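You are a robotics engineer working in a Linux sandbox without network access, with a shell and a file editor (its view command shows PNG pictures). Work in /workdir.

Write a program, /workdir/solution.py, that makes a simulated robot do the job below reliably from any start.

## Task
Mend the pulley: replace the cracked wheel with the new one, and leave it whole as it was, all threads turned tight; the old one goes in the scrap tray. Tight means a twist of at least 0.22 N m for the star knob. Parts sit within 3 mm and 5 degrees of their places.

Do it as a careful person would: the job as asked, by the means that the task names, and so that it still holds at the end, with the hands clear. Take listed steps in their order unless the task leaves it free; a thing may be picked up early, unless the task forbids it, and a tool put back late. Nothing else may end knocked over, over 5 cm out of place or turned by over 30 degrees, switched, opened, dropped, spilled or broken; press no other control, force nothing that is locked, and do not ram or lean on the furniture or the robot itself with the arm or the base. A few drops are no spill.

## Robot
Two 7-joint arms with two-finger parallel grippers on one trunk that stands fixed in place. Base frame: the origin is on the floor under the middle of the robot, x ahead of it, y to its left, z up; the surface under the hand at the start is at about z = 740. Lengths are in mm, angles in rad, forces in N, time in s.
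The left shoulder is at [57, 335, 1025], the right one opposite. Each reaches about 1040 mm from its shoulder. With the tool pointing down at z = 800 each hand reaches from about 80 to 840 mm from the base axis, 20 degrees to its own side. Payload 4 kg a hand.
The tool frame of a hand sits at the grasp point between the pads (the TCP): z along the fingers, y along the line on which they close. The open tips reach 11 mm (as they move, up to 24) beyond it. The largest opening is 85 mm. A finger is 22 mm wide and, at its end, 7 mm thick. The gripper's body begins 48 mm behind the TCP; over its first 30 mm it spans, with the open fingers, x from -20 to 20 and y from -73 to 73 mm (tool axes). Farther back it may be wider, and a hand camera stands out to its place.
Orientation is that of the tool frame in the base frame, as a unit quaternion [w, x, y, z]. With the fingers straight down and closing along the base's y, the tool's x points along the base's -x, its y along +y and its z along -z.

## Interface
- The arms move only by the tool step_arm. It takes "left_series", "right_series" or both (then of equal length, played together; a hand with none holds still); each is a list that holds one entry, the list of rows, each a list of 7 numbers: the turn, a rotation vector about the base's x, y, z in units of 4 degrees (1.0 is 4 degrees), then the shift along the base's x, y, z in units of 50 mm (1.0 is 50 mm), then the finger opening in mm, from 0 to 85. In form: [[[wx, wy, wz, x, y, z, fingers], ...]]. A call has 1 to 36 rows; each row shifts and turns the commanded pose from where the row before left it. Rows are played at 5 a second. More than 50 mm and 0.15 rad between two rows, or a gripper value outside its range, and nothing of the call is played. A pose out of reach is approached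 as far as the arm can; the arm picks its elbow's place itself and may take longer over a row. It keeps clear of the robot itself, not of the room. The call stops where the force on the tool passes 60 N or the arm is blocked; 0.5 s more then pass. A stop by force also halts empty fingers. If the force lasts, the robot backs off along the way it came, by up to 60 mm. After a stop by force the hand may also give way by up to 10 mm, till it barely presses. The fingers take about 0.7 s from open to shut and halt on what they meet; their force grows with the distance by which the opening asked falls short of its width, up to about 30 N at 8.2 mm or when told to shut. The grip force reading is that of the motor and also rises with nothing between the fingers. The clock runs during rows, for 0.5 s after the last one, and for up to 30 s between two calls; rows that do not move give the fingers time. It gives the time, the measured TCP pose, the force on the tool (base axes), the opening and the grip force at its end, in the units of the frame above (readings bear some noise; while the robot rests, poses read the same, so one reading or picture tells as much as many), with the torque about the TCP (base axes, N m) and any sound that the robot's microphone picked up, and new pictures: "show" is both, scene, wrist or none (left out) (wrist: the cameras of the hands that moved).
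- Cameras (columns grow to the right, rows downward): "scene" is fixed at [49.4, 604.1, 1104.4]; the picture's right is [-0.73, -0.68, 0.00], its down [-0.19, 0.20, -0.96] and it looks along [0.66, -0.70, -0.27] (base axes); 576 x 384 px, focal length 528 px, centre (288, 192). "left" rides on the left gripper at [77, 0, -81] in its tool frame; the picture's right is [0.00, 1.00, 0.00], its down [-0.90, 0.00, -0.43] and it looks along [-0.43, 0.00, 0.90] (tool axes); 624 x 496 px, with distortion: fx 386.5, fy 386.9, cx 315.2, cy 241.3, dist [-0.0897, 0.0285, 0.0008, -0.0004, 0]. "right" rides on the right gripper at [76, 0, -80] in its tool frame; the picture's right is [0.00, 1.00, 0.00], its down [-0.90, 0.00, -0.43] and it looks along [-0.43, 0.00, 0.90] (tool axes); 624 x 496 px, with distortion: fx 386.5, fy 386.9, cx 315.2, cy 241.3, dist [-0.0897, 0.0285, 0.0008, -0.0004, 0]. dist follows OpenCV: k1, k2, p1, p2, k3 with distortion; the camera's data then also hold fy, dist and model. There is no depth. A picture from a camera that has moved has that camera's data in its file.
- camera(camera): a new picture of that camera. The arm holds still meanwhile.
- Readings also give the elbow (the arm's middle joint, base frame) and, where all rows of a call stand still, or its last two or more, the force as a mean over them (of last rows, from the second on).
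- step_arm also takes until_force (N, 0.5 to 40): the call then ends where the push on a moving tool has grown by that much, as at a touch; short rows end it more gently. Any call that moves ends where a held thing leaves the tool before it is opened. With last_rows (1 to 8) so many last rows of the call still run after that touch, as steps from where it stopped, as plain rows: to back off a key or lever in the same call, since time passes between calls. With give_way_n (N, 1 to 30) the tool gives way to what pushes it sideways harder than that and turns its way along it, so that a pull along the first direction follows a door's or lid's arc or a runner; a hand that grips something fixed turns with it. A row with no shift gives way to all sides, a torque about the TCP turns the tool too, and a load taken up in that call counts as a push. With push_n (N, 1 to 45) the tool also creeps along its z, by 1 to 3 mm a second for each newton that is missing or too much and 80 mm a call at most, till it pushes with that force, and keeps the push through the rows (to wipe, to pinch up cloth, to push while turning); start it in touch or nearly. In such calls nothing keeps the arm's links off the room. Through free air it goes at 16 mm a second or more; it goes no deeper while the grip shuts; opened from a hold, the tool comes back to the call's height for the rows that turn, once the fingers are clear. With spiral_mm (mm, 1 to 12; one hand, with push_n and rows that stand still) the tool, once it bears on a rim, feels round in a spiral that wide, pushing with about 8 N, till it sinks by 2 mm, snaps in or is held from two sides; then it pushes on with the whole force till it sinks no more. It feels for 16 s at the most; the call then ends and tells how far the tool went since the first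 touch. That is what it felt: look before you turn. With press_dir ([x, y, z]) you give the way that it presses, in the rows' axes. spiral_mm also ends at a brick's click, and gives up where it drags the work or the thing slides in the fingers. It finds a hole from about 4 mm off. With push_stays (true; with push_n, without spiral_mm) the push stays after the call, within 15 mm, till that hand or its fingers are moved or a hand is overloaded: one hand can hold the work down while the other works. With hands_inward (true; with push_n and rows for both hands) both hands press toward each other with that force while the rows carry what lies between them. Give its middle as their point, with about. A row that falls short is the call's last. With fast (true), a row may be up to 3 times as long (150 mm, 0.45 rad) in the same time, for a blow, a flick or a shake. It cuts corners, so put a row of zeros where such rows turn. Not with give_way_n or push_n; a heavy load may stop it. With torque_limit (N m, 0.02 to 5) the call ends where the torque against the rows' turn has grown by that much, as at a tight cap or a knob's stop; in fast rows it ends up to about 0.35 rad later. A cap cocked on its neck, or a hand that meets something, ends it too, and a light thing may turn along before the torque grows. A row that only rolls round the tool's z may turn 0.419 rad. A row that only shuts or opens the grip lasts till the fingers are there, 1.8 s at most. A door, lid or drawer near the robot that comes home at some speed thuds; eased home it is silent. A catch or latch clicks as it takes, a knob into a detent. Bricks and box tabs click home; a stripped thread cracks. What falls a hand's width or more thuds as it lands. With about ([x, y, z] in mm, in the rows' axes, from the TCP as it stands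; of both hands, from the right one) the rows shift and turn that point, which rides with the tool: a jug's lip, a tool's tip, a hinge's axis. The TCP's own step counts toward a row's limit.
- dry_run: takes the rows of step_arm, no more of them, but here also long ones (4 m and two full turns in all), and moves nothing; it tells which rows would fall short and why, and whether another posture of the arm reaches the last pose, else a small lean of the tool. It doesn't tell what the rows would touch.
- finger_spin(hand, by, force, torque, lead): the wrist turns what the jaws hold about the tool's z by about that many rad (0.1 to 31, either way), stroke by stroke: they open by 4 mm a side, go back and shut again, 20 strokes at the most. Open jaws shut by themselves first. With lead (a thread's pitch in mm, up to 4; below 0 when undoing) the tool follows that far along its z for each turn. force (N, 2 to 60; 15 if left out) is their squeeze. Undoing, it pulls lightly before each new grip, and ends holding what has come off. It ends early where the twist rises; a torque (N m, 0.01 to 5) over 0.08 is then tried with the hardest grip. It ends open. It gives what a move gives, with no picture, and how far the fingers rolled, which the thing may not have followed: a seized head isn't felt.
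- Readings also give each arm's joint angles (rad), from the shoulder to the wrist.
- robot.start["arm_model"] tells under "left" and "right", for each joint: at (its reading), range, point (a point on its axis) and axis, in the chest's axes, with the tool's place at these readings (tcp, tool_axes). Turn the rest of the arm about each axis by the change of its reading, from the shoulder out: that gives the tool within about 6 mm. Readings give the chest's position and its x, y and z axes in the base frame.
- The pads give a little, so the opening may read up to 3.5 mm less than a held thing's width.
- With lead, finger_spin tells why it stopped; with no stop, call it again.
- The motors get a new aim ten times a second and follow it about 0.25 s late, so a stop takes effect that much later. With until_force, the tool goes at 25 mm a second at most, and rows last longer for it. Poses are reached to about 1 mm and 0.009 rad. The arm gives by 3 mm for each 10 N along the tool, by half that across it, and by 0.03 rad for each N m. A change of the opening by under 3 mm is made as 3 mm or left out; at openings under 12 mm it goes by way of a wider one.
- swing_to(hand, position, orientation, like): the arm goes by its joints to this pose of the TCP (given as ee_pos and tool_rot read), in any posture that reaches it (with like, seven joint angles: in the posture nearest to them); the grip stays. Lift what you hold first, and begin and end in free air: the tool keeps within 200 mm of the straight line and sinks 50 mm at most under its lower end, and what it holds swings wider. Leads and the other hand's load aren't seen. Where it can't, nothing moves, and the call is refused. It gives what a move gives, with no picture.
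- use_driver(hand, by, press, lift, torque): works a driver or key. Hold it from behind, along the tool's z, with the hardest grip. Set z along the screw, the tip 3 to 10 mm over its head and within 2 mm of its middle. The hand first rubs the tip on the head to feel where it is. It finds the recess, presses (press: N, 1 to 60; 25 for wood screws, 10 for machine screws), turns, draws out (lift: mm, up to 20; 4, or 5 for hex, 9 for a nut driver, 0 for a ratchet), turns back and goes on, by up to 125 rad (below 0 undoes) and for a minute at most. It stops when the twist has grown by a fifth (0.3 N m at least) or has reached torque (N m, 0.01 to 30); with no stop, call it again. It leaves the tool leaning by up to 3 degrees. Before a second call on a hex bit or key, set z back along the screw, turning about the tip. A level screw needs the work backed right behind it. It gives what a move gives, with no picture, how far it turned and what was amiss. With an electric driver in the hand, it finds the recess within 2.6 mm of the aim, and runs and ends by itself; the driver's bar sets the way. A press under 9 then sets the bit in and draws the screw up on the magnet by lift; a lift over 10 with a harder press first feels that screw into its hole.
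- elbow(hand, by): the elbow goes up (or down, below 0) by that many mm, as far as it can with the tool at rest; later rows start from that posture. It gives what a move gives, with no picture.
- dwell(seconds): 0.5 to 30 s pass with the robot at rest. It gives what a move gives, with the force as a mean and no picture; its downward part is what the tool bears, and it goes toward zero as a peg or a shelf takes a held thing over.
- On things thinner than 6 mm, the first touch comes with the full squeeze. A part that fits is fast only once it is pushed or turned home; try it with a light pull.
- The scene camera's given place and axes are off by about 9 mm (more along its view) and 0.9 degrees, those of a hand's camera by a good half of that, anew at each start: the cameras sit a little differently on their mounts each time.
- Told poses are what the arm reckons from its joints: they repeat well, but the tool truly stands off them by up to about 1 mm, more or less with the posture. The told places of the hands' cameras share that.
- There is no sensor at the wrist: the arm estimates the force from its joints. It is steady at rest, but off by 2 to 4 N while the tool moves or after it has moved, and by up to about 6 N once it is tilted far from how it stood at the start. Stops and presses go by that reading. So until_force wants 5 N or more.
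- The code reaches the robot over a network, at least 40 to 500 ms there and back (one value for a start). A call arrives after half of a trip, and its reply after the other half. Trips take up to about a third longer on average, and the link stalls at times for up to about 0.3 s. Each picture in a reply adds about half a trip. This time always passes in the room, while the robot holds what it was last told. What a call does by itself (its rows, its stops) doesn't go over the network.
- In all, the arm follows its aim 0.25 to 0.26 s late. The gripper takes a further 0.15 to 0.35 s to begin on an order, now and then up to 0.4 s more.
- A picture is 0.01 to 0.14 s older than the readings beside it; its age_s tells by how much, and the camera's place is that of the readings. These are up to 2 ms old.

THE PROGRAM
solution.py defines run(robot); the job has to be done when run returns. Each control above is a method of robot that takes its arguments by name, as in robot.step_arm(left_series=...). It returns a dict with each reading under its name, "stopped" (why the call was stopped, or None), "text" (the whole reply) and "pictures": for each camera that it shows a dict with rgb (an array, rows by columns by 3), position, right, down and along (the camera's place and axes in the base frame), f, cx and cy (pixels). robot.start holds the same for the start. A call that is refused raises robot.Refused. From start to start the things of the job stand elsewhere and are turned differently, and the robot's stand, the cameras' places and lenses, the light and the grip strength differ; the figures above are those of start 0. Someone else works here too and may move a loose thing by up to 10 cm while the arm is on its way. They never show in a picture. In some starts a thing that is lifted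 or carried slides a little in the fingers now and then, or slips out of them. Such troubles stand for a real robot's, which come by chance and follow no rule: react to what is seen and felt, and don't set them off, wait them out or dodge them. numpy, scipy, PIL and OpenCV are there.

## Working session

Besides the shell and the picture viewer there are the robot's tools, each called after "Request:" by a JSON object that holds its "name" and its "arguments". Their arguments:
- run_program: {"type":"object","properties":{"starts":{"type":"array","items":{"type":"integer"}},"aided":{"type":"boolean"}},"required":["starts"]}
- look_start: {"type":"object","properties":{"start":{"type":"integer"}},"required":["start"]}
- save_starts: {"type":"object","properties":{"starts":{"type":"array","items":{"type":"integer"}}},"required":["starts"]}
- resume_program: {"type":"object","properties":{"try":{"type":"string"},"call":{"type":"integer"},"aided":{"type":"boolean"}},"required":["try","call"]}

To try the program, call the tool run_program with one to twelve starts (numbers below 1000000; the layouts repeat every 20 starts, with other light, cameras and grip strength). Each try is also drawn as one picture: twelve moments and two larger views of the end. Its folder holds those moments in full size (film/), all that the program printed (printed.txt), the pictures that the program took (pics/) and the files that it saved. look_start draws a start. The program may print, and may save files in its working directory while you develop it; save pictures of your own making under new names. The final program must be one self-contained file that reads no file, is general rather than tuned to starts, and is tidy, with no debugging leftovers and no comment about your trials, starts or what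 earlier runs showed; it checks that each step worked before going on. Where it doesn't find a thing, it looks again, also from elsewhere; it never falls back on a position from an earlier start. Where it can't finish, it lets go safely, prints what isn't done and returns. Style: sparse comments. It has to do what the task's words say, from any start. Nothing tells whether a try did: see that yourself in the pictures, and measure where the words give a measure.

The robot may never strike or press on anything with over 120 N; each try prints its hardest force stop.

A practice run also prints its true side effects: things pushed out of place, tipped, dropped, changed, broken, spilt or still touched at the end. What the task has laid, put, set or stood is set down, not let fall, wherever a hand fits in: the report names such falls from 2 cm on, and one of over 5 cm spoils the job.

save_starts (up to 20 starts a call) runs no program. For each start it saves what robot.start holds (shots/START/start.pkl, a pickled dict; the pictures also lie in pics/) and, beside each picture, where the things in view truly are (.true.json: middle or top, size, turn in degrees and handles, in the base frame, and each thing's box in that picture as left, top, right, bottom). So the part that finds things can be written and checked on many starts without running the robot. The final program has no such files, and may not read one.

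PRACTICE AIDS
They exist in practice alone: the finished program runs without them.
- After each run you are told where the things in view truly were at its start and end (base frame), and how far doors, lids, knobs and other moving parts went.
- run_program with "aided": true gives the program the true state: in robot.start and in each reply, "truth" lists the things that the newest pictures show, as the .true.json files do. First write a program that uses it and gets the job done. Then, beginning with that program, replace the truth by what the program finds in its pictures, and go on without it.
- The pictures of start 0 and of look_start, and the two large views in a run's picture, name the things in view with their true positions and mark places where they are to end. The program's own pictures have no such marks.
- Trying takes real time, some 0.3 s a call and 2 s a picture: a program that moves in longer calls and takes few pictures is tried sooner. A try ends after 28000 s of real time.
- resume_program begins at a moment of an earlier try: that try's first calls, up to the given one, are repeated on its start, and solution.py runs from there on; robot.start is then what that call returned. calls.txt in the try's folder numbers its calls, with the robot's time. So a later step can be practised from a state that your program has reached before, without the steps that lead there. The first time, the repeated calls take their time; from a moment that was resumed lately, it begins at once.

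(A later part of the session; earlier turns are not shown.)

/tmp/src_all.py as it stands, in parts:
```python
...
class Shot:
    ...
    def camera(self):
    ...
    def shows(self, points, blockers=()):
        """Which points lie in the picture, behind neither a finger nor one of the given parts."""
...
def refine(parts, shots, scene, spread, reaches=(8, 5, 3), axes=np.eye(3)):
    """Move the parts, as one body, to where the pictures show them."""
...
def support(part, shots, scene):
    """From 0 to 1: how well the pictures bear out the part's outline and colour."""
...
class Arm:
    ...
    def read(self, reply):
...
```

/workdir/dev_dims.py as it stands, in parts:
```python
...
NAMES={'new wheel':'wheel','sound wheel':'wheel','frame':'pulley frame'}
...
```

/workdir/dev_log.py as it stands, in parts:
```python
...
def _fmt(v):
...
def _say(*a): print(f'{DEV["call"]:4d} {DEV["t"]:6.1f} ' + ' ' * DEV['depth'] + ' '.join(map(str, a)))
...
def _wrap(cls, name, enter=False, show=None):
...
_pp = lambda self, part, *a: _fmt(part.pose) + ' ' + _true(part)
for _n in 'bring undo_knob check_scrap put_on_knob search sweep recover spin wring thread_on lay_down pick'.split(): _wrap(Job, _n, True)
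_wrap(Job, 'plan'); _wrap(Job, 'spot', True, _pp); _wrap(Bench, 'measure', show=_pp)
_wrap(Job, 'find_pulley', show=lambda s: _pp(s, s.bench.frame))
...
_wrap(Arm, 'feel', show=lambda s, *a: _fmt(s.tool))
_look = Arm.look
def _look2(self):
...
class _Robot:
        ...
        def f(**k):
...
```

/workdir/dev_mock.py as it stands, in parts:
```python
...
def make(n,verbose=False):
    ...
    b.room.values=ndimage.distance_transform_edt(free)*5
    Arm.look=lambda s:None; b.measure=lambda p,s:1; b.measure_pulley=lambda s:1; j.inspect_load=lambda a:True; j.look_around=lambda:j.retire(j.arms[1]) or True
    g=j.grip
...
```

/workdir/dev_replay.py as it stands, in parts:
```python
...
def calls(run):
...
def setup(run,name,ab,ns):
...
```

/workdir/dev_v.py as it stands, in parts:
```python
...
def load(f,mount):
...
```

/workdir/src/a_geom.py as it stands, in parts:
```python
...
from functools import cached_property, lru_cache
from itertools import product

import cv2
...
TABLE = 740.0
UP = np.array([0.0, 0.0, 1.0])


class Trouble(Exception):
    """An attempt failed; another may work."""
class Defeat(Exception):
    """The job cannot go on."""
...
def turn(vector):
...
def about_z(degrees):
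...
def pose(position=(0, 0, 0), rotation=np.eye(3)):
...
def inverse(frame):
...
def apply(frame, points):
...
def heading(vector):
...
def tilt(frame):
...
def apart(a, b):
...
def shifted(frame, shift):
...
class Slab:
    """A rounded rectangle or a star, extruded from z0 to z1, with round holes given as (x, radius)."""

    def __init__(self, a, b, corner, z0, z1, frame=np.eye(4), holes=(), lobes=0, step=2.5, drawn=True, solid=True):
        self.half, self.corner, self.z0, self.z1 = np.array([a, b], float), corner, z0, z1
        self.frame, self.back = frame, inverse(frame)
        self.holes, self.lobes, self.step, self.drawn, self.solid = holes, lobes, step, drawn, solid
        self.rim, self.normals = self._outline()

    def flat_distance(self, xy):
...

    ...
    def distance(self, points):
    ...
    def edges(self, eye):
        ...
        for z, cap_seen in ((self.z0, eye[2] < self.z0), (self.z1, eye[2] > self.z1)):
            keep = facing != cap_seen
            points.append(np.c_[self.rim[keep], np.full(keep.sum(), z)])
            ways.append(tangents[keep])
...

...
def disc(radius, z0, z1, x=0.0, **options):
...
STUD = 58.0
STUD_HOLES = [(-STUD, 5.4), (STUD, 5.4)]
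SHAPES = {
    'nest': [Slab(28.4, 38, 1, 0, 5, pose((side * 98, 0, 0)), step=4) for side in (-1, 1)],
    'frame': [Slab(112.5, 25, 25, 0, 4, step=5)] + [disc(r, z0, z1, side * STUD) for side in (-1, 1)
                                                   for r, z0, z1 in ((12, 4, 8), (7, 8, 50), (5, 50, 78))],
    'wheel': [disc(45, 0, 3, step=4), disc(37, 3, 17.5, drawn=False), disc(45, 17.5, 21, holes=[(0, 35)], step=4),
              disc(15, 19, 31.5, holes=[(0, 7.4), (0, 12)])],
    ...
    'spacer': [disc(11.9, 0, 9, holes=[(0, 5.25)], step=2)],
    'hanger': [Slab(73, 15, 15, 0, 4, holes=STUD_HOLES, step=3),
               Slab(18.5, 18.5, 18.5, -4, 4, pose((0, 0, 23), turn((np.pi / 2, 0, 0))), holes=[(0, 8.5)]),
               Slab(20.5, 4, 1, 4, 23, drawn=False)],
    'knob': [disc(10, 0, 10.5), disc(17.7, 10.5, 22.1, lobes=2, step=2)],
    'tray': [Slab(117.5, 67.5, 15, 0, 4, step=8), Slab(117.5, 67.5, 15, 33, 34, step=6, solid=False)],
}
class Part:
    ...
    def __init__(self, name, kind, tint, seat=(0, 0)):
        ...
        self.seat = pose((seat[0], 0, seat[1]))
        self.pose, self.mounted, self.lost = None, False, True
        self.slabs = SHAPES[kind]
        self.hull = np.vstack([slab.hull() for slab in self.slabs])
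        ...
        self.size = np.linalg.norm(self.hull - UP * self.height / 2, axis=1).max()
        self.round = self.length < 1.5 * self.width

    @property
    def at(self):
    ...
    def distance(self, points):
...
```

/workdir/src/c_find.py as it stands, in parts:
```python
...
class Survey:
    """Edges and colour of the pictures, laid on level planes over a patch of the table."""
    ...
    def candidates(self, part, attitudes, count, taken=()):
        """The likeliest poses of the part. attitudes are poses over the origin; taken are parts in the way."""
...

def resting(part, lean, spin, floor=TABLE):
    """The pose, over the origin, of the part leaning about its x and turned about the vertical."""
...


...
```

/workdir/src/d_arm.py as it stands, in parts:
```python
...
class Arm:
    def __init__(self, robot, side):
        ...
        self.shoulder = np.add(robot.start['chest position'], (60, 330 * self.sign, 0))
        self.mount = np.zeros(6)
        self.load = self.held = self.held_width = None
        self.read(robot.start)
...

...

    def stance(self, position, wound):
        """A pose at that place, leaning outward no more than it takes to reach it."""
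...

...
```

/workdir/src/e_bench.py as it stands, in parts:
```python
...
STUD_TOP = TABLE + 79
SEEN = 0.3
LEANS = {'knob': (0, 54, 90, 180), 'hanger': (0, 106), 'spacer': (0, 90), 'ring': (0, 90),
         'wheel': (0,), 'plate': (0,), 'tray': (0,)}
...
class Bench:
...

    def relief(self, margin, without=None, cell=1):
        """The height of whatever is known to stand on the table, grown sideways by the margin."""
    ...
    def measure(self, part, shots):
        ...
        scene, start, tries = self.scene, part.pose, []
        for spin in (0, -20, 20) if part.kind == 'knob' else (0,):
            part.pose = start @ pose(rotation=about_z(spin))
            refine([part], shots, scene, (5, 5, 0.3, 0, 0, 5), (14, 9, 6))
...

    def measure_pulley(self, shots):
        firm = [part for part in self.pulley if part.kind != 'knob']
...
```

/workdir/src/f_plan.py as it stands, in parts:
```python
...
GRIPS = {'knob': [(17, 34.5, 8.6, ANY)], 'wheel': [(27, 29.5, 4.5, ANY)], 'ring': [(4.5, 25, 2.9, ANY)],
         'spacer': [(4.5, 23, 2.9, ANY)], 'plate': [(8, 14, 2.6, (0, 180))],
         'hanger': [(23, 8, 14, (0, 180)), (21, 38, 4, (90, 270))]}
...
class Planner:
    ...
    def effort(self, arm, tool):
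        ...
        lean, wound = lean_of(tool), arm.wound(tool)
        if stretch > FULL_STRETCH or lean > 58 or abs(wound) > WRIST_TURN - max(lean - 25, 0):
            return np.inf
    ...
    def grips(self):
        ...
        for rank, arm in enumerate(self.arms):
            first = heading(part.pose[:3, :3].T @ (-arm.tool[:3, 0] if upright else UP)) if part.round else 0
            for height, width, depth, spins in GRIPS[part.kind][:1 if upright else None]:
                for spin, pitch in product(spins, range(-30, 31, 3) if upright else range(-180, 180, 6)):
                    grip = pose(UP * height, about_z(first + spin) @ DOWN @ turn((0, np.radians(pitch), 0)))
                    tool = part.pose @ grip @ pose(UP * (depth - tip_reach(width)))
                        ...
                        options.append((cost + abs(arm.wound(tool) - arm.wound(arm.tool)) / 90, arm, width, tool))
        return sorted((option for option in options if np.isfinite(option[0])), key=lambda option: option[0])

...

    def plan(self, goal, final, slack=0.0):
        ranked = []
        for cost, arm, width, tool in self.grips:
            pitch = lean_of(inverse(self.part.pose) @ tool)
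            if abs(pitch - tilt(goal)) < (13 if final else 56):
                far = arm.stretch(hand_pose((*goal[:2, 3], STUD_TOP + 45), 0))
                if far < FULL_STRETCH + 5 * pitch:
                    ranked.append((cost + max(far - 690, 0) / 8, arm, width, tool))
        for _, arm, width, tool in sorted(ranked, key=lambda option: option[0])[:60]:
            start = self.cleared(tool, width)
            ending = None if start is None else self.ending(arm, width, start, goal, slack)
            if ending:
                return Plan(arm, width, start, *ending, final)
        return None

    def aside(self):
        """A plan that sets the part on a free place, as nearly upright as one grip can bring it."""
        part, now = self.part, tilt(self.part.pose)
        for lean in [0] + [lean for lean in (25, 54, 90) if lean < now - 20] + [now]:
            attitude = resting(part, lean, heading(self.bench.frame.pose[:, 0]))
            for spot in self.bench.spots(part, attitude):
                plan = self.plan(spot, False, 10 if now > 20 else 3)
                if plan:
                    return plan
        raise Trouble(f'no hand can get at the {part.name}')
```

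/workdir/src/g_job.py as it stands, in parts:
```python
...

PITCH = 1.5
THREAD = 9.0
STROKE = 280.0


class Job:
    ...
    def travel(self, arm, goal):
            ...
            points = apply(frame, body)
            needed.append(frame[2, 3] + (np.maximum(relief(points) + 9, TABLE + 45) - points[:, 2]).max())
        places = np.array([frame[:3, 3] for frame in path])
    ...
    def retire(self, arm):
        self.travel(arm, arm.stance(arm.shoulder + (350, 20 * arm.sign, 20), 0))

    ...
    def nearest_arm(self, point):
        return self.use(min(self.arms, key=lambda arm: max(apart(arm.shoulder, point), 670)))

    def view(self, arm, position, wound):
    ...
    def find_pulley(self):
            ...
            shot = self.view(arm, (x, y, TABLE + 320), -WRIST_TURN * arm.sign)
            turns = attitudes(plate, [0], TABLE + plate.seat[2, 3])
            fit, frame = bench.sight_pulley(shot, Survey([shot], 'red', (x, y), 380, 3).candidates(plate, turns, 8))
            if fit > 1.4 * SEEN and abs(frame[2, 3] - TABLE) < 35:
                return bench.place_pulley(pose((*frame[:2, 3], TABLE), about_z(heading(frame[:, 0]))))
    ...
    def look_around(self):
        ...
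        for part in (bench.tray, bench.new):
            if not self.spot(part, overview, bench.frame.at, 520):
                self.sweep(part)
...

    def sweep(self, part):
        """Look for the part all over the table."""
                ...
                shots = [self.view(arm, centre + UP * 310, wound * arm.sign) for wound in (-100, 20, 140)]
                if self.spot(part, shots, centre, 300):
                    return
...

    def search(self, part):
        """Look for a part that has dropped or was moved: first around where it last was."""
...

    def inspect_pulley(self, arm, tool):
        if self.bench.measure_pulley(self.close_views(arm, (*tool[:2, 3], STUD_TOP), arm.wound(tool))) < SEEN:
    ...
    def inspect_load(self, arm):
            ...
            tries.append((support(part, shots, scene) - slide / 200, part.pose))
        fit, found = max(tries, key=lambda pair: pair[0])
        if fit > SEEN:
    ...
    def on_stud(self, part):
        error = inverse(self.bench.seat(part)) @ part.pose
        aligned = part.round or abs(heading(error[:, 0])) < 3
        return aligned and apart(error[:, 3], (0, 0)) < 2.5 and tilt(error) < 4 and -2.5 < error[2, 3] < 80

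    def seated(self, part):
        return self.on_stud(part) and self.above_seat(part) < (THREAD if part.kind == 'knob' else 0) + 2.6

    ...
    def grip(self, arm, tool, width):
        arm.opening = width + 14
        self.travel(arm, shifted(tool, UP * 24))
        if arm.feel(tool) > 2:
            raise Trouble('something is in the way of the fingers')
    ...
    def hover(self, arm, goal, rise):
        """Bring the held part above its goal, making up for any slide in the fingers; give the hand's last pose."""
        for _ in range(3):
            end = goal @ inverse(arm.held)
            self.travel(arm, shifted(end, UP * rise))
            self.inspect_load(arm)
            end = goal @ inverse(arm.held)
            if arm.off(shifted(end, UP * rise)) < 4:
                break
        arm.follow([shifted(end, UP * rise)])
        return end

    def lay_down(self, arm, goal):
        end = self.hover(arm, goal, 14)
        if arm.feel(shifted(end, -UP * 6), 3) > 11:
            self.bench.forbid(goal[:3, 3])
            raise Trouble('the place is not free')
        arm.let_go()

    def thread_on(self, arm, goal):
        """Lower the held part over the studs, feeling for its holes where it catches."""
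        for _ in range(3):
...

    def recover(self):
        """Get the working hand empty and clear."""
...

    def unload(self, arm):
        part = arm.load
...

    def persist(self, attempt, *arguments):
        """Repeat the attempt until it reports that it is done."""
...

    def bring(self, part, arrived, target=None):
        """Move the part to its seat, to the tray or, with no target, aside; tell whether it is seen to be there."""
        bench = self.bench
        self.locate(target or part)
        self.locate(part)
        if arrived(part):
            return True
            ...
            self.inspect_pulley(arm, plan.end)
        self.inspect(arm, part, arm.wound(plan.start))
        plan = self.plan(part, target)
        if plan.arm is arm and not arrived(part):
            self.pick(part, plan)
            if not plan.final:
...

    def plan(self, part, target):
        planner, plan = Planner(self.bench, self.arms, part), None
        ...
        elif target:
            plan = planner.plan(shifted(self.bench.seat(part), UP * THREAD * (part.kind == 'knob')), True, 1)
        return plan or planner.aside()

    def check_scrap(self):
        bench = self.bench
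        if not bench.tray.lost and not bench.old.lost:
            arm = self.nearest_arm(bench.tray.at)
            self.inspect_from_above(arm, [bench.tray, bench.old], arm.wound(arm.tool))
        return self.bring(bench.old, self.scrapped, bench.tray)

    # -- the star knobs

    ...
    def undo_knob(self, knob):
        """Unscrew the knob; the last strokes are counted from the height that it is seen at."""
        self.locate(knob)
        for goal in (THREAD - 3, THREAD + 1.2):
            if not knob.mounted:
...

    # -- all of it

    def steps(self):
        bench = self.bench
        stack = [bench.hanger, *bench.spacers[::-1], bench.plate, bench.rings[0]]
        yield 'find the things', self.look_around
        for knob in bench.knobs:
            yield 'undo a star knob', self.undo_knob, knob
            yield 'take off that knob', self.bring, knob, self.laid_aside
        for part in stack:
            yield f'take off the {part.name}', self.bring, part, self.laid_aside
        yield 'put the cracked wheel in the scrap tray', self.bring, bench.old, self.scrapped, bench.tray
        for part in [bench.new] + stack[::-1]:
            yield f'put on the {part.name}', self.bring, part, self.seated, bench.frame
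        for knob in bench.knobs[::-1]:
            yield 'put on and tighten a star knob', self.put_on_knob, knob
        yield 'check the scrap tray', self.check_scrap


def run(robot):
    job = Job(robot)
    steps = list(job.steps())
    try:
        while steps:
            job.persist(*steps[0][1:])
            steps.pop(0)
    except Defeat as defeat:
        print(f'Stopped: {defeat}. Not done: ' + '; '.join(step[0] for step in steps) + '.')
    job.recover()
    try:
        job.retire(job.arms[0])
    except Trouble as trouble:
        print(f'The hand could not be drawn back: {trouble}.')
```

View /workdir/view/a.png

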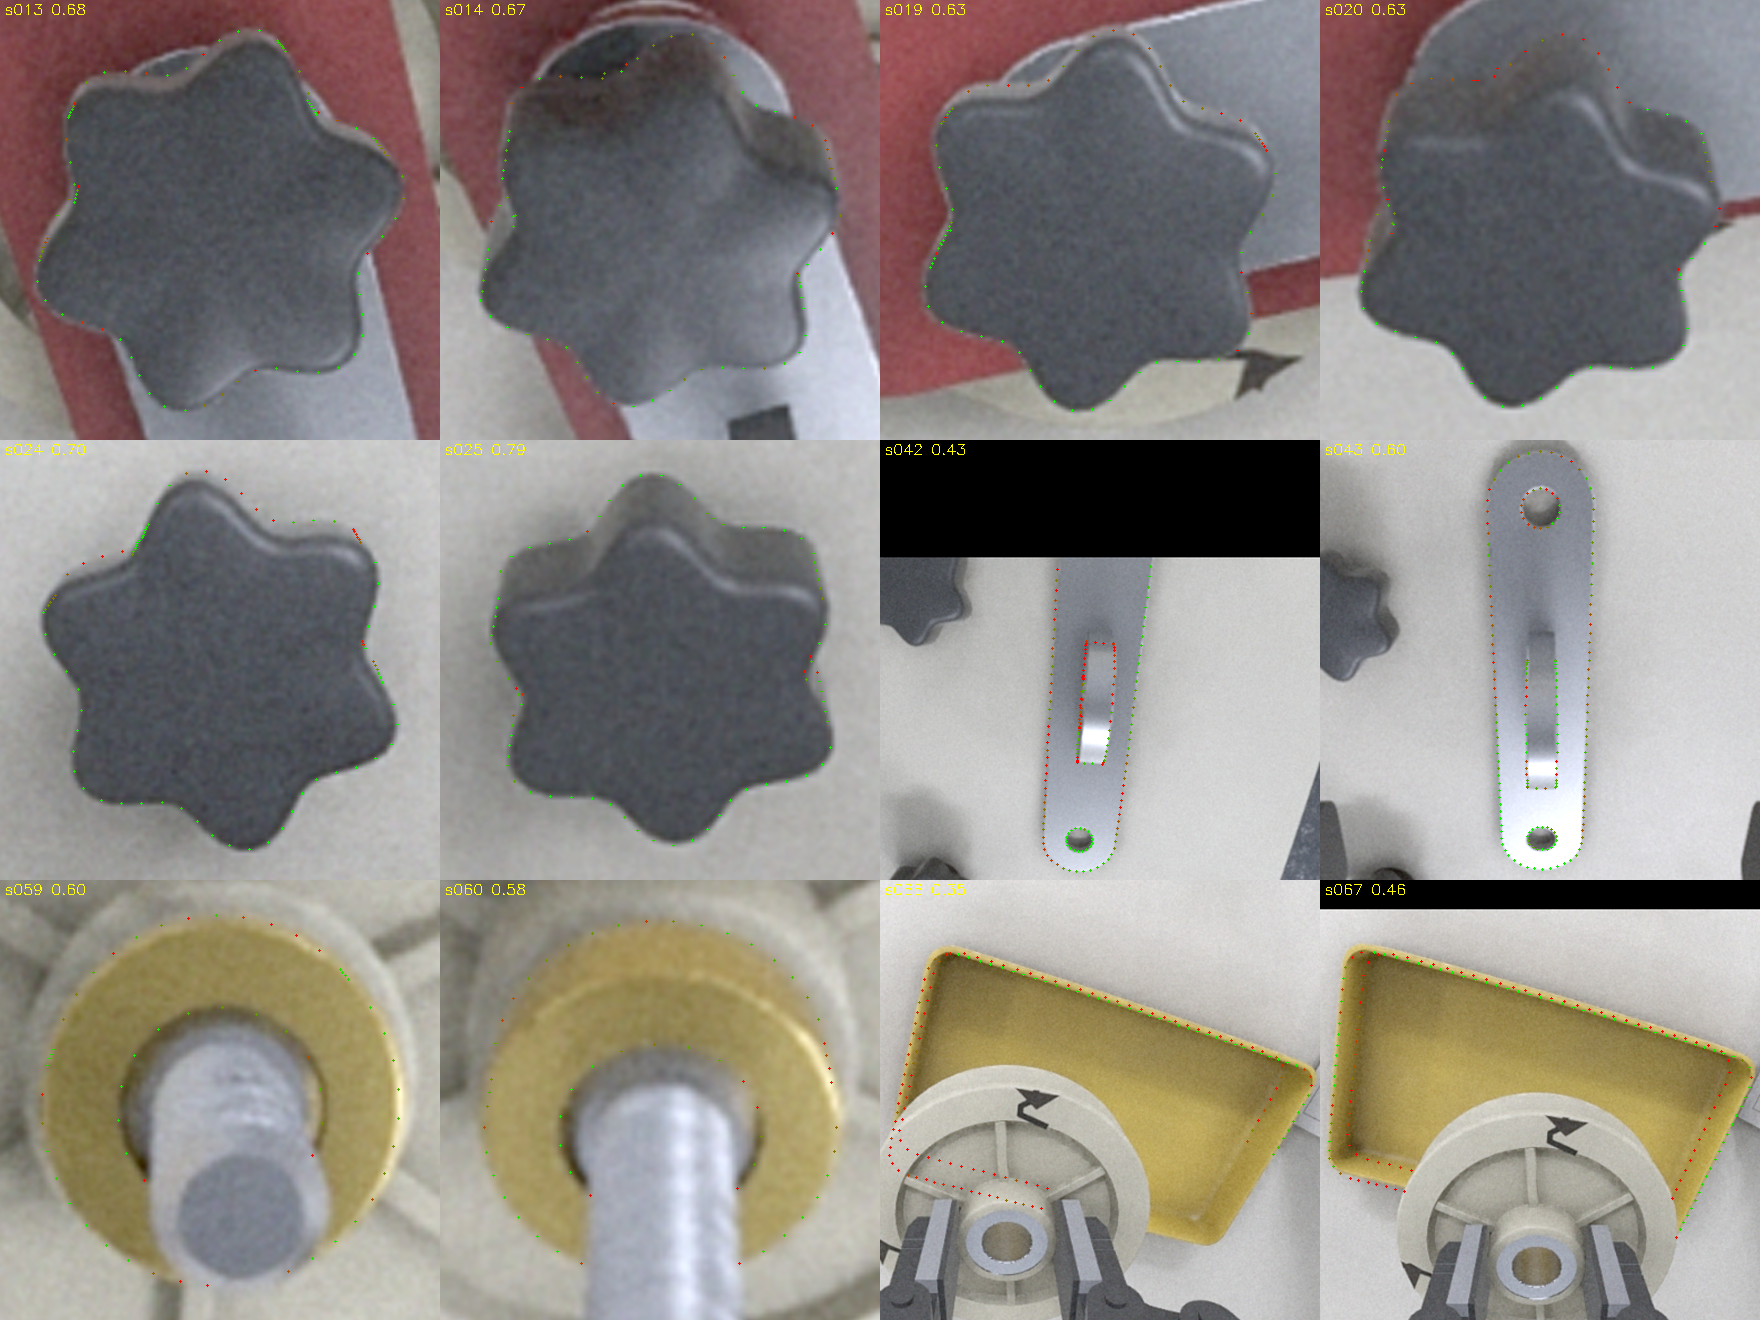

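```bash
cd /workdir && python3 - <<'EOF'
s=open('src/a_geom.py').read()
s=s.replace("""    'tray': [Slab(117.5, 67.5, 15, 0, 4, step=8), Slab(117.5, 67.5, 15, 33, 34, step=6, solid=False)],""","""    'tray': [Slab(115, 65, 10, 0, 4, step=8, drawn=False), Slab(117.5, 67.5, 12, 0, 34.5, step=6, solid=False),
             Slab(115, 65, 10, 34, 34.5, step=8, solid=False)],""")
s=s.replace("disc(10, 0, 10.5)","disc(10, 0, 10.5, holes=[(0, 5.2)])")
open('src/a_geom.py','w').write(s)

s=open('src/c_find.py').read()
a=s.index("def resting(")
s=s[:a]+'''def resting(part, lean, spin, floor=TABLE, roll=0):
    """The pose, over the origin, of the part rolled about its axis, leaning about x and turned about the vertical."""
    rotation = about_z(spin) @ turn((np.radians(lean), 0, 0)) @ about_z(roll)
    return pose(UP * (floor - (part.hull @ rotation[2]).min()), rotation)


def attitudes(part, lean, floor=TABLE):
    period = 360 if lean % 180 else 1 if part.round else 180
    return [resting(part, lean, spin, floor, roll)
            for spin, roll in product(np.arange(0, period, min(15, 300 / part.length)), part.rolls)]


'''
open('src/c_find.py','w').write(s)
s=open('src/a_geom.py').read()
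s=s.replace('''        self.round = self.length < 1.5 * self.width
''','''        self.round = self.length < 1.5 * self.width
        self.rolls = (0, -20, 20) if kind == 'knob' else (0,)
''')
open('src/a_geom.py','w').write(s)

s=open('src/e_bench.py').read()
s=s.replace("SEEN = 0.3\n","SEEN = 0.38\n").replace("1.4 * SEEN","SEEN")
s=s.replace("'knob': (0, 54, 90, 180)","'knob': (0, 47, 90, 180)")
s=s.replace("for spin in (0, -20, 20) if part.kind == 'knob' else (0,):\n            part.pose = start @ pose(rotation=about_z(spin))","for roll in part.rolls:\n            part.pose = start @ pose(rotation=about_z(roll))")
s=s.replace('''    def measure_pulley(''','''    def plausible(self, part):
        """Whether the part rests on something, is inside nothing, and is not where it was looked for in vain."""
        points, core, others = part.points, apply(part.pose, part.core), [p for p in self.scene if p is not part]
        height = points[:, 2].min() - TABLE
        return (height > -5 and min([height] + [other.distance(points).min() for other in others]) < 5
                and not any((other.distance(core) < -1).mean() > 0.2 for other in others)
                and not any(np.linalg.norm(part.middle - decoy) < 5 for decoy in part.decoys))

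    def spot(self, part, shots, centre, radius):
        """Search the pictures for the part, in any attitude, on the table or on the pulley."""
        before, part.lost = part.pose, True
        scene, leans = self.scene, LEANS[part.kind]
        survey = Survey(shots, part.tint, centre, radius, max(1.5, radius / 170))
        guesses = sum((survey.candidates(part, attitudes(part, lean), 24 if lean % 180 else 8, scene)
                       for lean in leans), [])
        if before is not None and part is not self.tray:
            survey = Survey(shots, part.tint, self.frame.at, 125 + part.length, 1.5)
            for floor, lean in product((29, 40, 54, 67, 77), leans):
                guesses += survey.candidates(part, attitudes(part, lean, TABLE + floor), 4, scene)
            guesses += [before, self.seat(part), self.entry(part)]
        rough, fine = [], [(SEEN - 0.06, before)]
        for part.pose in guesses:
            refine([part], shots, scene, (4, 4, 2, 0, 0, 8), (8, 5))
            rough.append((support(part, shots, scene), part.pose))
        for _, part.pose in sorted(rough, key=first, reverse=True)[:8]:
            fit = self.measure(part, shots)
            if self.plausible(part):
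                fine.append((fit, part.pose))
        part.pose = max(fine, key=first)[1]
        part.lost = part.pose is before
        return not part.lost

    def audit(self, shots):
        """Count as lost the loose parts that should show in the pictures and do not."""
        for part in self.scene:
            if not part.mounted and part is not self.nest:
                before, others = part.pose, [other for other in self.scene if other is not part]
                views = [shot for shot in shots if np.linalg.norm(shot.camera[:3, 3] - part.at) < 330
                         and shot.shows(apply(before, part.core), others).mean() > 0.7]
                refine([part], views, self.scene, (2, 2, 0, 0, 0, 2), (6, 4, 3))
                part.pose, part.lost = before, bool(views) and support(part, views, self.scene) < 0.25

    def measure_pulley(''')
s=s.replace('''    def relief(self''','''    def entry(self, part):
        """Where the part comes to rest when it is put on: a knob on top of its thread, anything else in its seat."""
        return shifted(self.seat(part), UP * THREAD * (part.kind == 'knob'))

    def relief(self''')
s=s.replace("SEEN = 0.38\n","THREAD = 9.0\nSEEN = 0.38\n")
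s=s.replace("key=lambda pair: pair[0])","key=first)")
open('src/e_bench.py','w').write(s)
s=open('src/a_geom.py').read()
s=s.replace("        self.pose, self.mounted, self.lost = None, False, True\n","        self.pose, self.mounted, self.lost, self.decoys = None, False, True, []\n")
s=s.replace("from itertools import product\n","from itertools import islice, product\nfrom operator import itemgetter\n").replace("UP = np.array([0.0, 0.0, 1.0])\n","UP = np.array([0.0, 0.0, 1.0])\nfirst = itemgetter(0)\n")
open('src/a_geom.py','w').write(s)
s=open('src/g_job.py').read()
s=s.replace("THREAD = 9.0\n","")
open('src/g_job.py','w').write(s)
EOF
cat > dev_spot.py <<'EOF'
exec(open('dev_replay.py').read().split("if __name__")[0])
def tr(p,shots):
    ts=[t for s in shots[::-1] for t in s.truth if t['name']==NAMES.get(p.name,p.name)]
    if not ts: return 'no truth'
    t=min(ts,key=lambda t:np.linalg.norm(p.middle-t['centre'])); return 'err %s tilt %.0f/%d'%(np.round(p.middle-t['centre'],1),tilt(p.pose),t['tilt'])
if __name__=='__main__':
 for run in sys.argv[2:]:
  for l in open(f'runs/{run}/log.txt'):
    m=re.search(r' spot\(<(.*?)([AB]?)>, \((.*?)\), \[(.*?)\], (\d+)',l)
    if not m or 's' in m[3] or not re.search(sys.argv[1],m[1]+m[3]): continue
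    ns=[int(x[1:]) for x in m[3].split(',')]
    b,p,shots,tp=setup(run,m[1],m[2],ns); t=time.time(); fits=[]
    ms=b.measure
    def me(p,s): f=ms(p,s); fits.append((f,p.middle,tilt(p.pose),b.plausible(p))); return f
    b.measure=me
    r=b.spot(p,shots,np.array(m[4].split(),float),int(m[5]))
    other=[f for f in fits if np.linalg.norm(f[1]-p.middle)>5 or abs(f[2]-tilt(p.pose))>10]
    print(run,ns[0],m[1],r,'%.2f'%support(p,shots,b.scene),tr(p,shots),'others',['%.2f%s'%(f[0],'' if f[3] else 'x') for f in sorted(other,key=first)[::-1][:3]],'%.0fs'%(time.time()-t),flush=True)
EOF
(python3 dev_spot.py . 011_start12 & python3 dev_spot.py . 011_start6 011_start9 011_start16 011_start11 010_start0 010_start1; wait); grep -h ' right ' runs/011_*/raw.txt | sed 's/.* el \[//; s/\].*//' | awk -F, '{print $2}' | sort -n | head -2
```

```text
011_start12 23 star knob True 0.55 err [-0.4  0.2 -0.1] tilt 89/90 others ['0.40x', '0.39', '0.29x'] 13s
011_start6 43 hanger True 0.49 err [ 0.3  0.2 -1.3] tilt 0/0 others ['0.25', '0.25', '0.24'] 14s
011_start12 72 thrust ring True 0.56 err [-0.9  0.6  1.2] tilt 0/0 others ['0.13', '0.06', '0.06'] 3s
011_start6 78 new wheel True 0.85 err [ 0.1  0.9 -0.2] tilt 0/0 others ['0.05', '0.05', '0.04x'] 3s
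011_start12 99 thrust ring True 0.68 err [-0.1 -0.6 -0.3] tilt 0/0 others ['0.35', '0.24x', '0.20x'] 4s
011_start12 114 side plate True 0.77 err [-0.9  0.2 -0.9] tilt 0/0 others ['0.45', '0.41', '0.40'] 7s
011_start6 140 star knob True 0.77 err [-0.6 -0.5 -1.9] tilt 0/0 others ['0.52x', '0.47', '0.47'] 13s
011_start12 133 spacer True 0.72 err [-0.6  0.4 -0.4] tilt 0/0 others ['0.76x', '0.59x', '0.57x'] 4s
011_start9 117 star knob True 0.75 err [-0.4 -0.1 -2.1] tilt 0/0 others ['0.46x', '0.45', '0.44'] 13s
011_start12 182 star knob False 0.04 err [  -4.5 -116.3    4.2] tilt 0/0 others ['0.32', '0.31', '0.29'] 13s
011_start16 112 hanger True 0.42 err [ 1.7  0.4 -1.5] tilt 0/0 others ['0.43x', '0.43x', '0.42x'] 13s
011_start12 188 star knob True 0.35 err [156.6 -94.5 -66.6] tilt 61/0 others ['0.38x', '0.34x', '0.30x'] 13s
011_start11 73 new wheel True 0.78 err [ 1.1 -1.2 -1. ] tilt 0/0 others ['0.19', '0.17', '0.11'] 3s
010_start0 75 new wheel True 0.80 err [ 0.5 -0.2 -0. ] tilt 0/0 others ['0.17', '0.16', '0.13'] 3s
010_start0 118 hanger True 0.40 err [ 0.3  0.2 -0.9] tilt 0/0 others ['0.38x', '0.36x', '0.30x'] 12s
010_start1 79 new wheel True 0.85 err [ 1.   0.4 -0.8] tilt 0/0 others ['0.06', '0.06', '0.02'] 2s
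 -474.9
 -455.0
```

```bash
cd /workdir && python3 - <<'EOF'
s=open('src/a_geom.py').read()
s=s.replace('''    """A rounded rectangle or a star, extruded from z0 to z1, with round holes given as (x, radius)."""

    def __init__(self, a, b, corner, z0, z1, frame=np.eye(4), holes=(), lobes=0, step=2.5, drawn=True, solid=True):
''','''    """A rounded rectangle or a star, extruded from z0 to z1, with round holes given as (x, radius).

    The walls of a shiny slab mirror the table, so only its face shows an outline.
    """

    def __init__(self, a, b, corner, z0, z1, frame=np.eye(4), holes=(), lobes=0, step=2.5,
                 drawn=True, solid=True, shiny=False):
''')
s=s.replace('''        self.holes, self.lobes, self.step, self.drawn, self.solid = holes, lobes, step, drawn, solid
''','''        self.holes, self.lobes, self.step = holes, lobes, step
        self.drawn, self.solid, self.shiny = drawn, solid, shiny
''')
s=s.replace("            keep = facing != cap_seen\n","            keep = np.full(len(facing), cap_seen) if self.shiny else facing != cap_seen\n")
s=s.replace("Slab(73, 15, 15, 0, 4, holes=STUD_HOLES, step=3)","Slab(73, 15, 15, 0, 4, holes=STUD_HOLES, step=3, shiny=True)")
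open('src/a_geom.py','w').write(s)
EOF
cat > t2.py <<'EOF'
exec(open('dev_replay.py').read().split("if __name__")[0])
kind=sys.argv[1]
cases=[]
for run in ['011_start%d'%i for i in (3,4,5,7,9,11,15,16,17)]:
    for name,ab,ns in calls(run):
        if name.split()[-1]==kind and ab!='B':
            c=setup(run,name,ab,ns)
            if c[3] is not None: cases.append(c+(c[1].pose,))
def test(label):
    R=collections.defaultdict(list)
    for b,p,shots,tp,p0 in cases:
        p.pose=p0; f=b.measure(p,shots); R[tp[2,3]>745].append((f,p.at[2]-tp[2,3],apart(p.at,tp[:,3])))
    print(label,*['| %s sup min %.2f mean %.2f z %+.1f sd %.1f xy %.1f'%(k,np.min(v,0)[0],np.mean(v,0)[0],np.mean(v,0)[1],np.std(v,0)[1],np.mean(v,0)[2]) for k,v in sorted(R.items())])
S=SHAPES[kind]
for sh in (False,True): S[0].shiny=sh; test(f'{kind} shiny {sh}')
if kind=='hanger':
    S[1].shiny=True; test('eye shiny'); S[1].drawn=False; test('no eye')
EOF
(python3 t2.py hanger & (python3 t2.py spacer; python3 t2.py ring); wait)
```

```text
spacer shiny False | False sup min 0.66 mean 0.74 z -0.3 sd 0.4 xy 0.8 | True sup min 0.70 mean 0.80 z +0.4 sd 0.4 xy 0.8
spacer shiny True | False sup min 0.69 mean 0.83 z -0.0 sd 0.4 xy 0.9 | True sup min 0.59 mean 0.71 z +0.5 sd 0.6 xy 0.9
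ring shiny False | False sup min 0.66 mean 0.71 z -0.3 sd 0.4 xy 0.9 | True sup min 0.47 mean 0.61 z +0.2 sd 0.6 xy 0.8
ring shiny True | False sup min 0.64 mean 0.72 z -0.0 sd 0.4 xy 0.9 | True sup min 0.52 mean 0.64 z +0.6 sd 0.7 xy 0.9
hanger shiny False | False sup min 0.50 mean 0.56 z -1.1 sd 0.5 xy 0.9 | True sup min 0.57 mean 0.72 z +0.1 sd 0.4 xy 0.9
hanger shiny True | False sup min 0.50 mean 0.56 z -1.1 sd 0.4 xy 0.9 | True sup min 0.57 mean 0.72 z +0.1 sd 0.4 xy 0.9
eye shiny | False sup min 0.48 mean 0.56 z -1.1 sd 0.5 xy 0.9 | True sup min 0.59 mean 0.75 z +0.2 sd 0.4 xy 0.9
no eye | False sup min 0.55 mean 0.61 z -1.2 sd 0.4 xy 0.9 | True sup min 0.68 mean 0.82 z +0.1 sd 0.3 xy 0.9
```

```bash
cd /workdir && python3 - <<'EOF'
s=open('src/a_geom.py').read()
s=s.replace('''    """A rounded rectangle or a star, extruded from z0 to z1, with round holes given as (x, radius).

    The walls of a shiny slab mirror the table, so only its face shows an outline.
    """

    def __init__(self, a, b, corner, z0, z1, frame=np.eye(4), holes=(), lobes=0, step=2.5,
                 drawn=True, solid=True, shiny=False):
''','''    """A rounded rectangle or a star, extruded from z0 to z1, with round holes given as (x, radius)."""

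    def __init__(self, a, b, corner, z0, z1, frame=np.eye(4), holes=(), lobes=0, step=2.5, drawn=True, solid=True):
''')
s=s.replace('''        self.holes, self.lobes, self.step = holes, lobes, step
        self.drawn, self.solid, self.shiny = drawn, solid, shiny
''','''        self.holes, self.lobes, self.step, self.drawn, self.solid = holes, lobes, step, drawn, solid
''')
s=s.replace("            keep = np.full(len(facing), cap_seen) if self.shiny else facing != cap_seen\n","            keep = facing != cap_seen\n")
open('src/a_geom.py','w').write(s)

s=open('src/d_arm.py').read()
s=s.replace('''        self.mount = np.zeros(6)
''','''        self.home = self.shoulder + (350, 20 * self.sign, 20)
        self.mount = np.zeros(6)
''')
s=s.replace('''    def stance(self''','''    def hemmed_in(self, tool):
        """Whether the other hand, waiting at its home, is in the way."""
        return apart(apply(tool, [(0, 0, -150), (0, 0, -HAND_LENGTH)]), self.home * (1, -1, 1)).min() < 190

    def stance(self''')
open('src/d_arm.py','w').write(s)

s=open('src/f_plan.py').read()
s=s.replace("if stretch > FULL_STRETCH or lean > 58 or abs(wound) > WRIST_TURN - max(lean - 25, 0):","if stretch > FULL_STRETCH or lean > 58 or abs(wound) > WRIST_TURN - max(lean - 25, 0) or arm.hemmed_in(tool):")
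s=s.replace("'spacer': [(4.5, 23, 2.9, ANY)]","'spacer': [(4.5, 23.5, 2.9, ANY)]")
s=s.replace("key=lambda option: option[0]","key=first")
s=s.replace("            first = heading(part.pose[:3, :3].T","            zero = heading(part.pose[:3, :3].T").replace("about_z(first + spin)","about_z(zero + spin)")
a=s.index("    def plan(self")
s=s[:a]+'''    def plan(self, goal, final, slack=0.0):
        ranked = []
        for cost, arm, width, tool in self.grips:
            lean = abs(lean_of(inverse(self.part.pose) @ tool) - tilt(goal))
            if lean < (13 if final else 56):
                over = hand_pose((*goal[:2, 3], STUD_TOP + 45), 0)
                if arm.stretch(over) < FULL_STRETCH + 5 * lean and not arm.hemmed_in(over):
                    ranked.append((cost + lean ** 2 / 40 + max(arm.stretch(over) - 690, 0) / 8, arm, width, tool))
        for _, arm, width, tool in sorted(ranked, key=first)[:60]:
            start = self.cleared(tool, width)
            ending = None if start is None else self.ending(arm, width, start, goal, slack)
            if ending:
                return Plan(arm, width, start, *ending, final)
        return None

    def aside(self):
        """A plan that sets the part on a free place, as nearly upright as one grip can bring it."""
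        part, now = self.part, tilt(self.part.pose)
        leans = [0] + [lean for lean in (20, 47, 65, 90, 105) if lean < now - 20]
        for slack, lean in list(product((3, 10), leans)) + [(10, now)]:
            attitude = resting(part, lean, heading(self.bench.frame.pose[:, 0]))
            for spot in islice(self.bench.spots(part, attitude), 4 if now > 20 else None):
                plan = self.plan(spot, False, slack)
                if plan:
                    return plan
        return None


'''
open('src/f_plan.py','w').write(s)

s=open('src/g_job.py').read()
s=s.replace("arm.stance(arm.shoulder + (350, 20 * arm.sign, 20), 0)","arm.stance(arm.home, 0)")
s=s.replace('''        return self.use(min(self.arms, key=lambda arm: max(apart(arm.shoulder, point), 670)))
''','''        tool = hand_pose((point[0], point[1], TABLE), 0)
        return self.use(min(self.arms, key=lambda arm: (arm.hemmed_in(tool), max(apart(arm.shoulder, point), 670))))
''')
s=s.replace("attitudes(plate, [0], TABLE","attitudes(plate, 0, TABLE").replace("1.4 * SEEN","SEEN")
a=s.index("    def spot(self"); b=s.index("    def sweep(")
s=s[:a]+s[b:]
s=s.replace("if not self.spot(part, overview","if not bench.spot(part, overview").replace("if self.spot(part, shots, centre, 300)","if self.bench.spot(part, shots, centre, 300)")
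a=s.index("    def search(self"); b=s.index("    def inspect_pulley(")
s=s[:a]+'''    def look_about(self, place):
        """Four pictures around a place, which also show whether anything there has been moved."""
        centre = np.array([min(place[0], self.bench.frame.at[0]), place[1], TABLE + 190])
        arm = self.nearest_arm(centre)
        way = -1 if arm.wound(arm.tool) < 0 else 1
        shots = [self.view(arm, centre, wound * way) for wound in (135, 45, -45, -135)]
        self.bench.audit(shots)
        return shots

    def take_stock(self):
        """Find whatever has dropped or was moved: first around where it last was."""
        bench = self.bench
        for part in bench.parts * 2:
            if part.lost:
                if not bench.spot(part, self.look_about(part.at), part.at, 240):
                    self.sweep(part)
                part.mounted = self.on_stud(part)
                if part is not bench.tray and part.at[0] < bench.frame.at[0] + 60:
                    arm = self.nearest_arm(part.at)
                    self.inspect(arm, part, arm.wound(arm.tool))

    def inspect(self, arm, part, wound):
        """Measure the part from near by."""
        bench = self.bench
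        shots = self.close_views(arm, (*part.middle[:2], part.points[:, 2].max()), wound)
        part.mounted = False
        if apart(part.at, bench.frame.at) < STUD + 15:
            bench.measure_pulley(shots)
        self.confirm(part, shots)
        part.mounted = self.on_stud(part)
        bench.audit(shots)

    def inspect_from_above(self, arm, parts, wound):
        shots = [self.view(arm, parts[0].at + (-20, 0, 190), wound)]
        for part in parts:
            self.confirm(part, shots)

    def confirm(self, part, shots):
        """Fit the part to the pictures; it counts as lost if it is not there."""
        bench, before, middle = self.bench, part.pose, part.middle
        if bench.measure(part, shots) < 1.25 * SEEN or not bench.plausible(part):
            part.pose = before
            if not bench.spot(part, shots, middle, 30 + part.size) or support(part, shots, bench.scene) < SEEN:
                part.pose, part.lost = before, True
                part.decoys.append(middle)
                raise Trouble(f'the {part.name} is not where it was')
        part.decoys.clear()

'''+s[b:]
s=s.replace('''        error = inverse(self.bench.seat(part)) @ part.pose
        aligned = part.round or abs(heading(error[:, 0])) < 3
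''','''        error = inverse(self.bench.seat(part)) @ part.pose
        aligned = part.round or abs(error[1, 0]) < 0.05
''')
s=s.replace("return self.on_stud(part) and self.above_seat(part) < (THREAD if part.kind == 'knob' else 0) + 2.6","return self.on_stud(part) and part.at[2] < self.bench.entry(part)[2, 3] + 2.6")
s=s.replace("planner.plan(shifted(self.bench.seat(part), UP * THREAD * (part.kind == 'knob')), True, 1)","planner.plan(self.bench.entry(part), True, 1)")
s=s.replace('''        return plan or planner.aside()
''','''        plan = plan or planner.aside()
        if not plan:
            part.lost = True
            raise Trouble(f'no hand can get at the {part.name}')
        return plan
''')
s=s.replace("        self.travel(arm, shifted(tool, UP * 24))\n","        self.travel(arm, shifted(tool, UP * max(24, TABLE + CLEAR + 24 - tool[2, 3])))\n")
s=s.replace("TABLE + 45) - points","TABLE + CLEAR) - points").replace("PITCH = 1.5\n","CLEAR = 45.0\nPITCH = 1.5\n")
a=s.index("    def lay_down(self"); b=s.index("    def thread_on(")
s=s[:a]+'''    def lay_down(self, arm, goal):
        end = goal @ inverse(arm.held)
        self.travel(arm, shifted(end, UP * CLEAR))
        if arm.feel(shifted(end, UP * 14), 3) > 2 or arm.feel(shifted(self.hover(arm, goal, 14), -UP * 6), 3) > 11:
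            self.bench.forbid(goal[:3, 3])
            raise Trouble('the place is not free')
        arm.let_go()

'''+s[b:]
s=s.replace('''        for _ in range(3):
            end = goal @ inverse(arm.held)
            self.travel(arm, shifted(end, UP * rise))
            self.inspect_load(arm)
''','''        end = goal @ inverse(arm.held)
        for _ in range(3):
            if arm.off(shifted(end, UP * rise)) > 12:
                self.travel(arm, shifted(end, UP * rise))
            self.inspect_load(arm)
''')
s=s.replace('''            if arm.off(shifted(end, UP * rise)) < 4:
                break
        arm.follow([shifted(end, UP * rise)])
''','''            slid = arm.off(shifted(end, UP * rise))
            arm.follow([shifted(end, UP * rise)], 8)
            if slid < 4:
                break
''')
a=s.index("    def recover(self"); b=s.index("    def unload(")
s=s[:a]+'''    def withdraw(self):
        """Get the working hand empty and clear."""
        arm = self.arms[0]
        if arm.load:
            self.unload(arm)
        elif arm.opening == 0 and arm.width > 3:
            arm.let_go()
        wound = np.clip(arm.wound(arm.tool), -WRIST_TURN, WRIST_TURN)
        self.travel(arm, arm.stance((*arm.tool[:2, 3], max(arm.tool[2, 3], TABLE + 150)), wound))

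'''+s[b:]
a=s.index("    def persist(self"); b=s.index("        if arrived(part):")
s=s[:a]+'''    def bring(self, part, arrived, target=None):
        """Move the part to its seat, to the tray or, with no target, aside; tell whether it is seen to be there."""
        bench = self.bench
'''+s[b:]
s=s.replace('''        self.inspect(arm, part, arm.wound(plan.start))
        plan = self.plan(part, target)
        if plan.arm is arm and not arrived(part):
''','''        self.inspect(arm, part, arm.wound(plan.start))
        plan = self.plan(part, target)
        if plan.arm is arm and not arrived(part) and bench.scene == bench.parts:
''')
a=s.index("    def check_scrap(self"); b=s.index("    # -- the star knobs")
s=s[:a]+'''    def check_scrap(self):
        bench, arm = self.bench, self.nearest_arm(self.bench.tray.at)
        if self.scrapped(bench.old):
            self.inspect_from_above(arm, [bench.tray, bench.old], arm.wound(arm.tool))
        return self.bring(bench.old, self.scrapped, bench.tray)

'''+s[b:]
s=s.replace("        self.locate(knob)\n","")
s=s.replace('''    # -- all of it
''','''    # -- all of it

    def persist(self, attempt, *arguments):
        """Repeat the attempt until it reports that it is done."""
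        troubled = False
        for _ in range(16):
            try:
                if troubled:
                    self.withdraw()
                if attempt != self.look_around:
                    if troubled and self.bench.scene == self.bench.parts:
                        self.look_about(self.arms[0].tool[:3, 3])
                    self.take_stock()
                troubled = False
                if attempt(*arguments):
                    return
            except Trouble as trouble:
                print(f'Trying again: {trouble}.')
                troubled = True
        raise Defeat('too many attempts failed')

    def finish(self):
        """Leave the hands empty and clear."""
        arm = self.arms[0]
        for tries_left in (3, 2, 1, 0):
            try:
                if arm.load and tries_left < 2:
                    arm.feel(shifted(arm.aim, UP * (TABLE - arm.load.points[:, 2].min())))
                    arm.let_go()
                self.withdraw()
                return self.retire(arm)
            except Trouble as trouble:
                print(f'The hand is not clear yet: {trouble}.')
''')
a=s.index("    job.recover()")
s=s[:a]+"    job.finish()\n"
open('src/g_job.py','w').write(s)

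s=open('src/e_bench.py').read()
s=s.replace('''        part.lost = part.pose is before
''','''        part.lost = part.pose is before
        if not part.lost and not part.round and part.pose[:3, 0] @ self.frame.pose[:3, 0] < 0:
            part.pose = part.pose @ pose(rotation=about_z(180))
''')
open('src/e_bench.py','w').write(s)
s=open('dev_log.py').read()
s=s.replace("search sweep recover","look_about sweep withdraw").replace("_wrap(Job, 'spot', True, _pp)","_wrap(Bench, 'spot', True, _pp)")
s=s.replace("_look = Arm.look","""_audit = Bench.audit
def _audit2(self, shots):
    before = self.scene; _audit(self, shots)
    for p in before:
        if p.lost: _say('AUDIT lost', _fmt(p), _fmt(shots), _pp(self, p))
Bench.audit = _audit2
_look = Arm.look""")
open('dev_log.py','w').write(s)
s=open('dev_mock.py').read()
s=s.replace("b.measure=lambda p,s:1;","b.measure=lambda p,s:1; b.audit=lambda s:0; b.plausible=lambda p:True;")
open('dev_mock.py','w').write(s)
EOF
python3 dev_mock.py q 2 11 15 16
cat > t2.py <<'EOF'
exec(open('dev_replay.py').read().split("if __name__")[0])
for run in sys.argv[1:]:
    n=0;t=time.time();low=collections.defaultdict(lambda:1);imp=[]
    for name,ab,ns in calls(run):
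        b,p,shots,tp=setup(run,name,ab,ns)
        if shots[-1].d['load'] is not None: continue
        m=p.mounted or apart(p.at,b.frame.at)<73; p.mounted=False
        if m: b.measure_pulley(shots)
        f=b.measure(p,shots); n+=1
        if tp is not None and (f<1.25*SEEN or not b.plausible(p)): print(run,ns,name,'weak',round(f,2),b.plausible(p))
        p.mounted=m
        before=b.scene; b.audit(shots)
        for q in before:
            if q.lost and q.good: print(run,ns,'FALSE ALARM',q.name)
        gone=[q.name for q in before if q.lost and not q.good]
        if gone: imp.append((ns[0],gone))
    print(run,n,'%.0fs'%(time.time()-t),imp[:4])
EOF
(python3 t2.py 011_start{3,4,5,6,7,9} & python3 t2.py 011_start{11,12,15,16,17,2}; wait)
```

```text
Traceback (most recent call last):
  File "/workdir/dev_mock.py", line 1, in <module>
    exec(open('dev_v.py').read())
    ~~~~^^^^^^^^^^^^^^^^^^^^^^^^^
  File "<string>", line 4, in <module>
  File "/tmp/src_all.py", line 179, in <module>
    'hanger': [Slab(73, 15, 15, 0, 4, holes=STUD_HOLES, step=3, shiny=True),
               ~~~~^^^^^^^^^^^^^^^^^^^^^^^^^^^^^^^^^^^^^^^^^^^^^^^^^^^^^^^^
TypeError: Slab.__init__() got an unexpected keyword argument 'shiny'
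Traceback (most recent call last):
  File "/workdir/t2.py", line 1, in <module>
    exec(open('dev_replay.py').read().split("if __name__")[0])
    ~~~~^^^^^^^^^^^^^^^^^^^^^^^^^^^^^^^^^^^^^^^^^^^^^^^^^^^^^^
  File "<string>", line 1, in <module>
  File "<string>", line 1, in <module>
  File "<string>", line 4, in <module>
  File "/tmp/src_all.py", line 179, in <module>
    'hanger': [Slab(73, 15, 15, 0, 4, holes=STUD_HOLES, step=3, shiny=True),
               ~~~~^^^^^^^^^^^^^^^^^^^^^^^^^^^^^^^^^^^^^^^^^^^^^^^^^^^^^^^^
TypeError: Slab.__init__() got an unexpected keyword argument 'shiny'
Traceback (most recent call last):
  File "/workdir/t2.py", line 1, in <module>
    exec(open('dev_replay.py').read().split("if __name__")[0])
    ~~~~^^^^^^^^^^^^^^^^^^^^^^^^^^^^^^^^^^^^^^^^^^^^^^^^^^^^^^
  File "<string>", line 1, in <module>
  File "<string>", line 1, in <module>
  File "<string>", line 4, in <module>
  File "/tmp/src_all.py", line 179, in <module>
    'hanger': [Slab(73, 15, 15, 0, 4, holes=STUD_HOLES, step=3, shiny=True),
               ~~~~^^^^^^^^^^^^^^^^^^^^^^^^^^^^^^^^^^^^^^^^^^^^^^^^^^^^^^^^
TypeError: Slab.__init__() got an unexpected keyword argument 'shiny'
```

```bash
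cd /workdir && sed -i 's/, shiny=True//' src/a_geom.py && python3 dev_mock.py q 2 11 15 16 2>&1 | tail -5; (python3 t2.py 011_start{3,4,5,6,7,9} & python3 t2.py 011_start{11,12,15,16,17,2}; wait) 2>&1 | tail -40
```

```text
2 lllllllrllllllll sim 841 calls 396 stretch 657.8 wound 140 cpu 6
11 lllllllr9l18llllllll sim 878 calls 410 stretch 733.0 wound 156 cpu 6
15 rlrlrrrrl9rrrlrlr sim 893 calls 405 stretch 729.3 wound 152 cpu 6
16 lllllrrrllrrrlll sim 837 calls 396 stretch 707.7 wound 154 cpu 6
011_start11 [54, 55] side plate weak 0.7 False
011_start11 [96, 97] side plate weak 0.68 False
011_start11 49 19s []
011_start12 [65, 66] side plate weak 0.65 False
011_start12 [123, 124] side plate weak 0.72 False
011_start12 53 19s [(32, ['star knob']), (60, ['star knob']), (63, ['star knob']), (65, ['star knob'])]
011_start15 [56, 57] side plate weak 0.66 False
011_start15 [92, 93] side plate weak 0.69 False
011_start15 48 18s []
011_start16 [56, 57] side plate weak 0.54 False
011_start16 [92, 93] side plate weak 0.76 False
011_start16 50 17s [(110, ['hanger'])]
011_start17 [54, 55] side plate weak 0.7 False
011_start17 [90, 91] side plate weak 0.72 False
011_start17 48 18s []
011_start2 [54, 55] side plate weak 0.73 False
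011_start2 19 8s [(52, ['star knob']), (54, ['star knob'])]
011_start3 [54, 55] side plate weak 0.63 False
011_start3 [90, 91] side plate weak 0.74 False
011_start3 48 18s []
011_start4 [54, 55] side plate weak 0.7 False
011_start4 [90, 91] side plate weak 0.75 False
011_start4 48 18s []
011_start5 [54, 55] side plate weak 0.7 False
011_start5 [90, 91] side plate weak 0.74 False
011_start5 48 18s []
011_start6 [57, 58] side plate weak 0.61 False
011_start6 [101, 102] side plate weak 0.64 False
011_start6 49 18s [(37, ['star knob']), (39, ['star knob']), (52, ['star knob']), (55, ['star knob'])]
011_start7 [54, 55] side plate weak 0.7 False
011_start7 [83, 84] thrust ring weak 0.46 True
011_start7 [90, 91] side plate weak 0.57 False
011_start7 48 18s []
011_start9 [54, 55] side plate weak 0.67 False
011_start9 [90, 91] side plate weak 0.64 False
011_start9 49 18s [(47, ['star knob']), (54, ['star knob']), (94, ['star knob']), (101, ['star knob'])]
```

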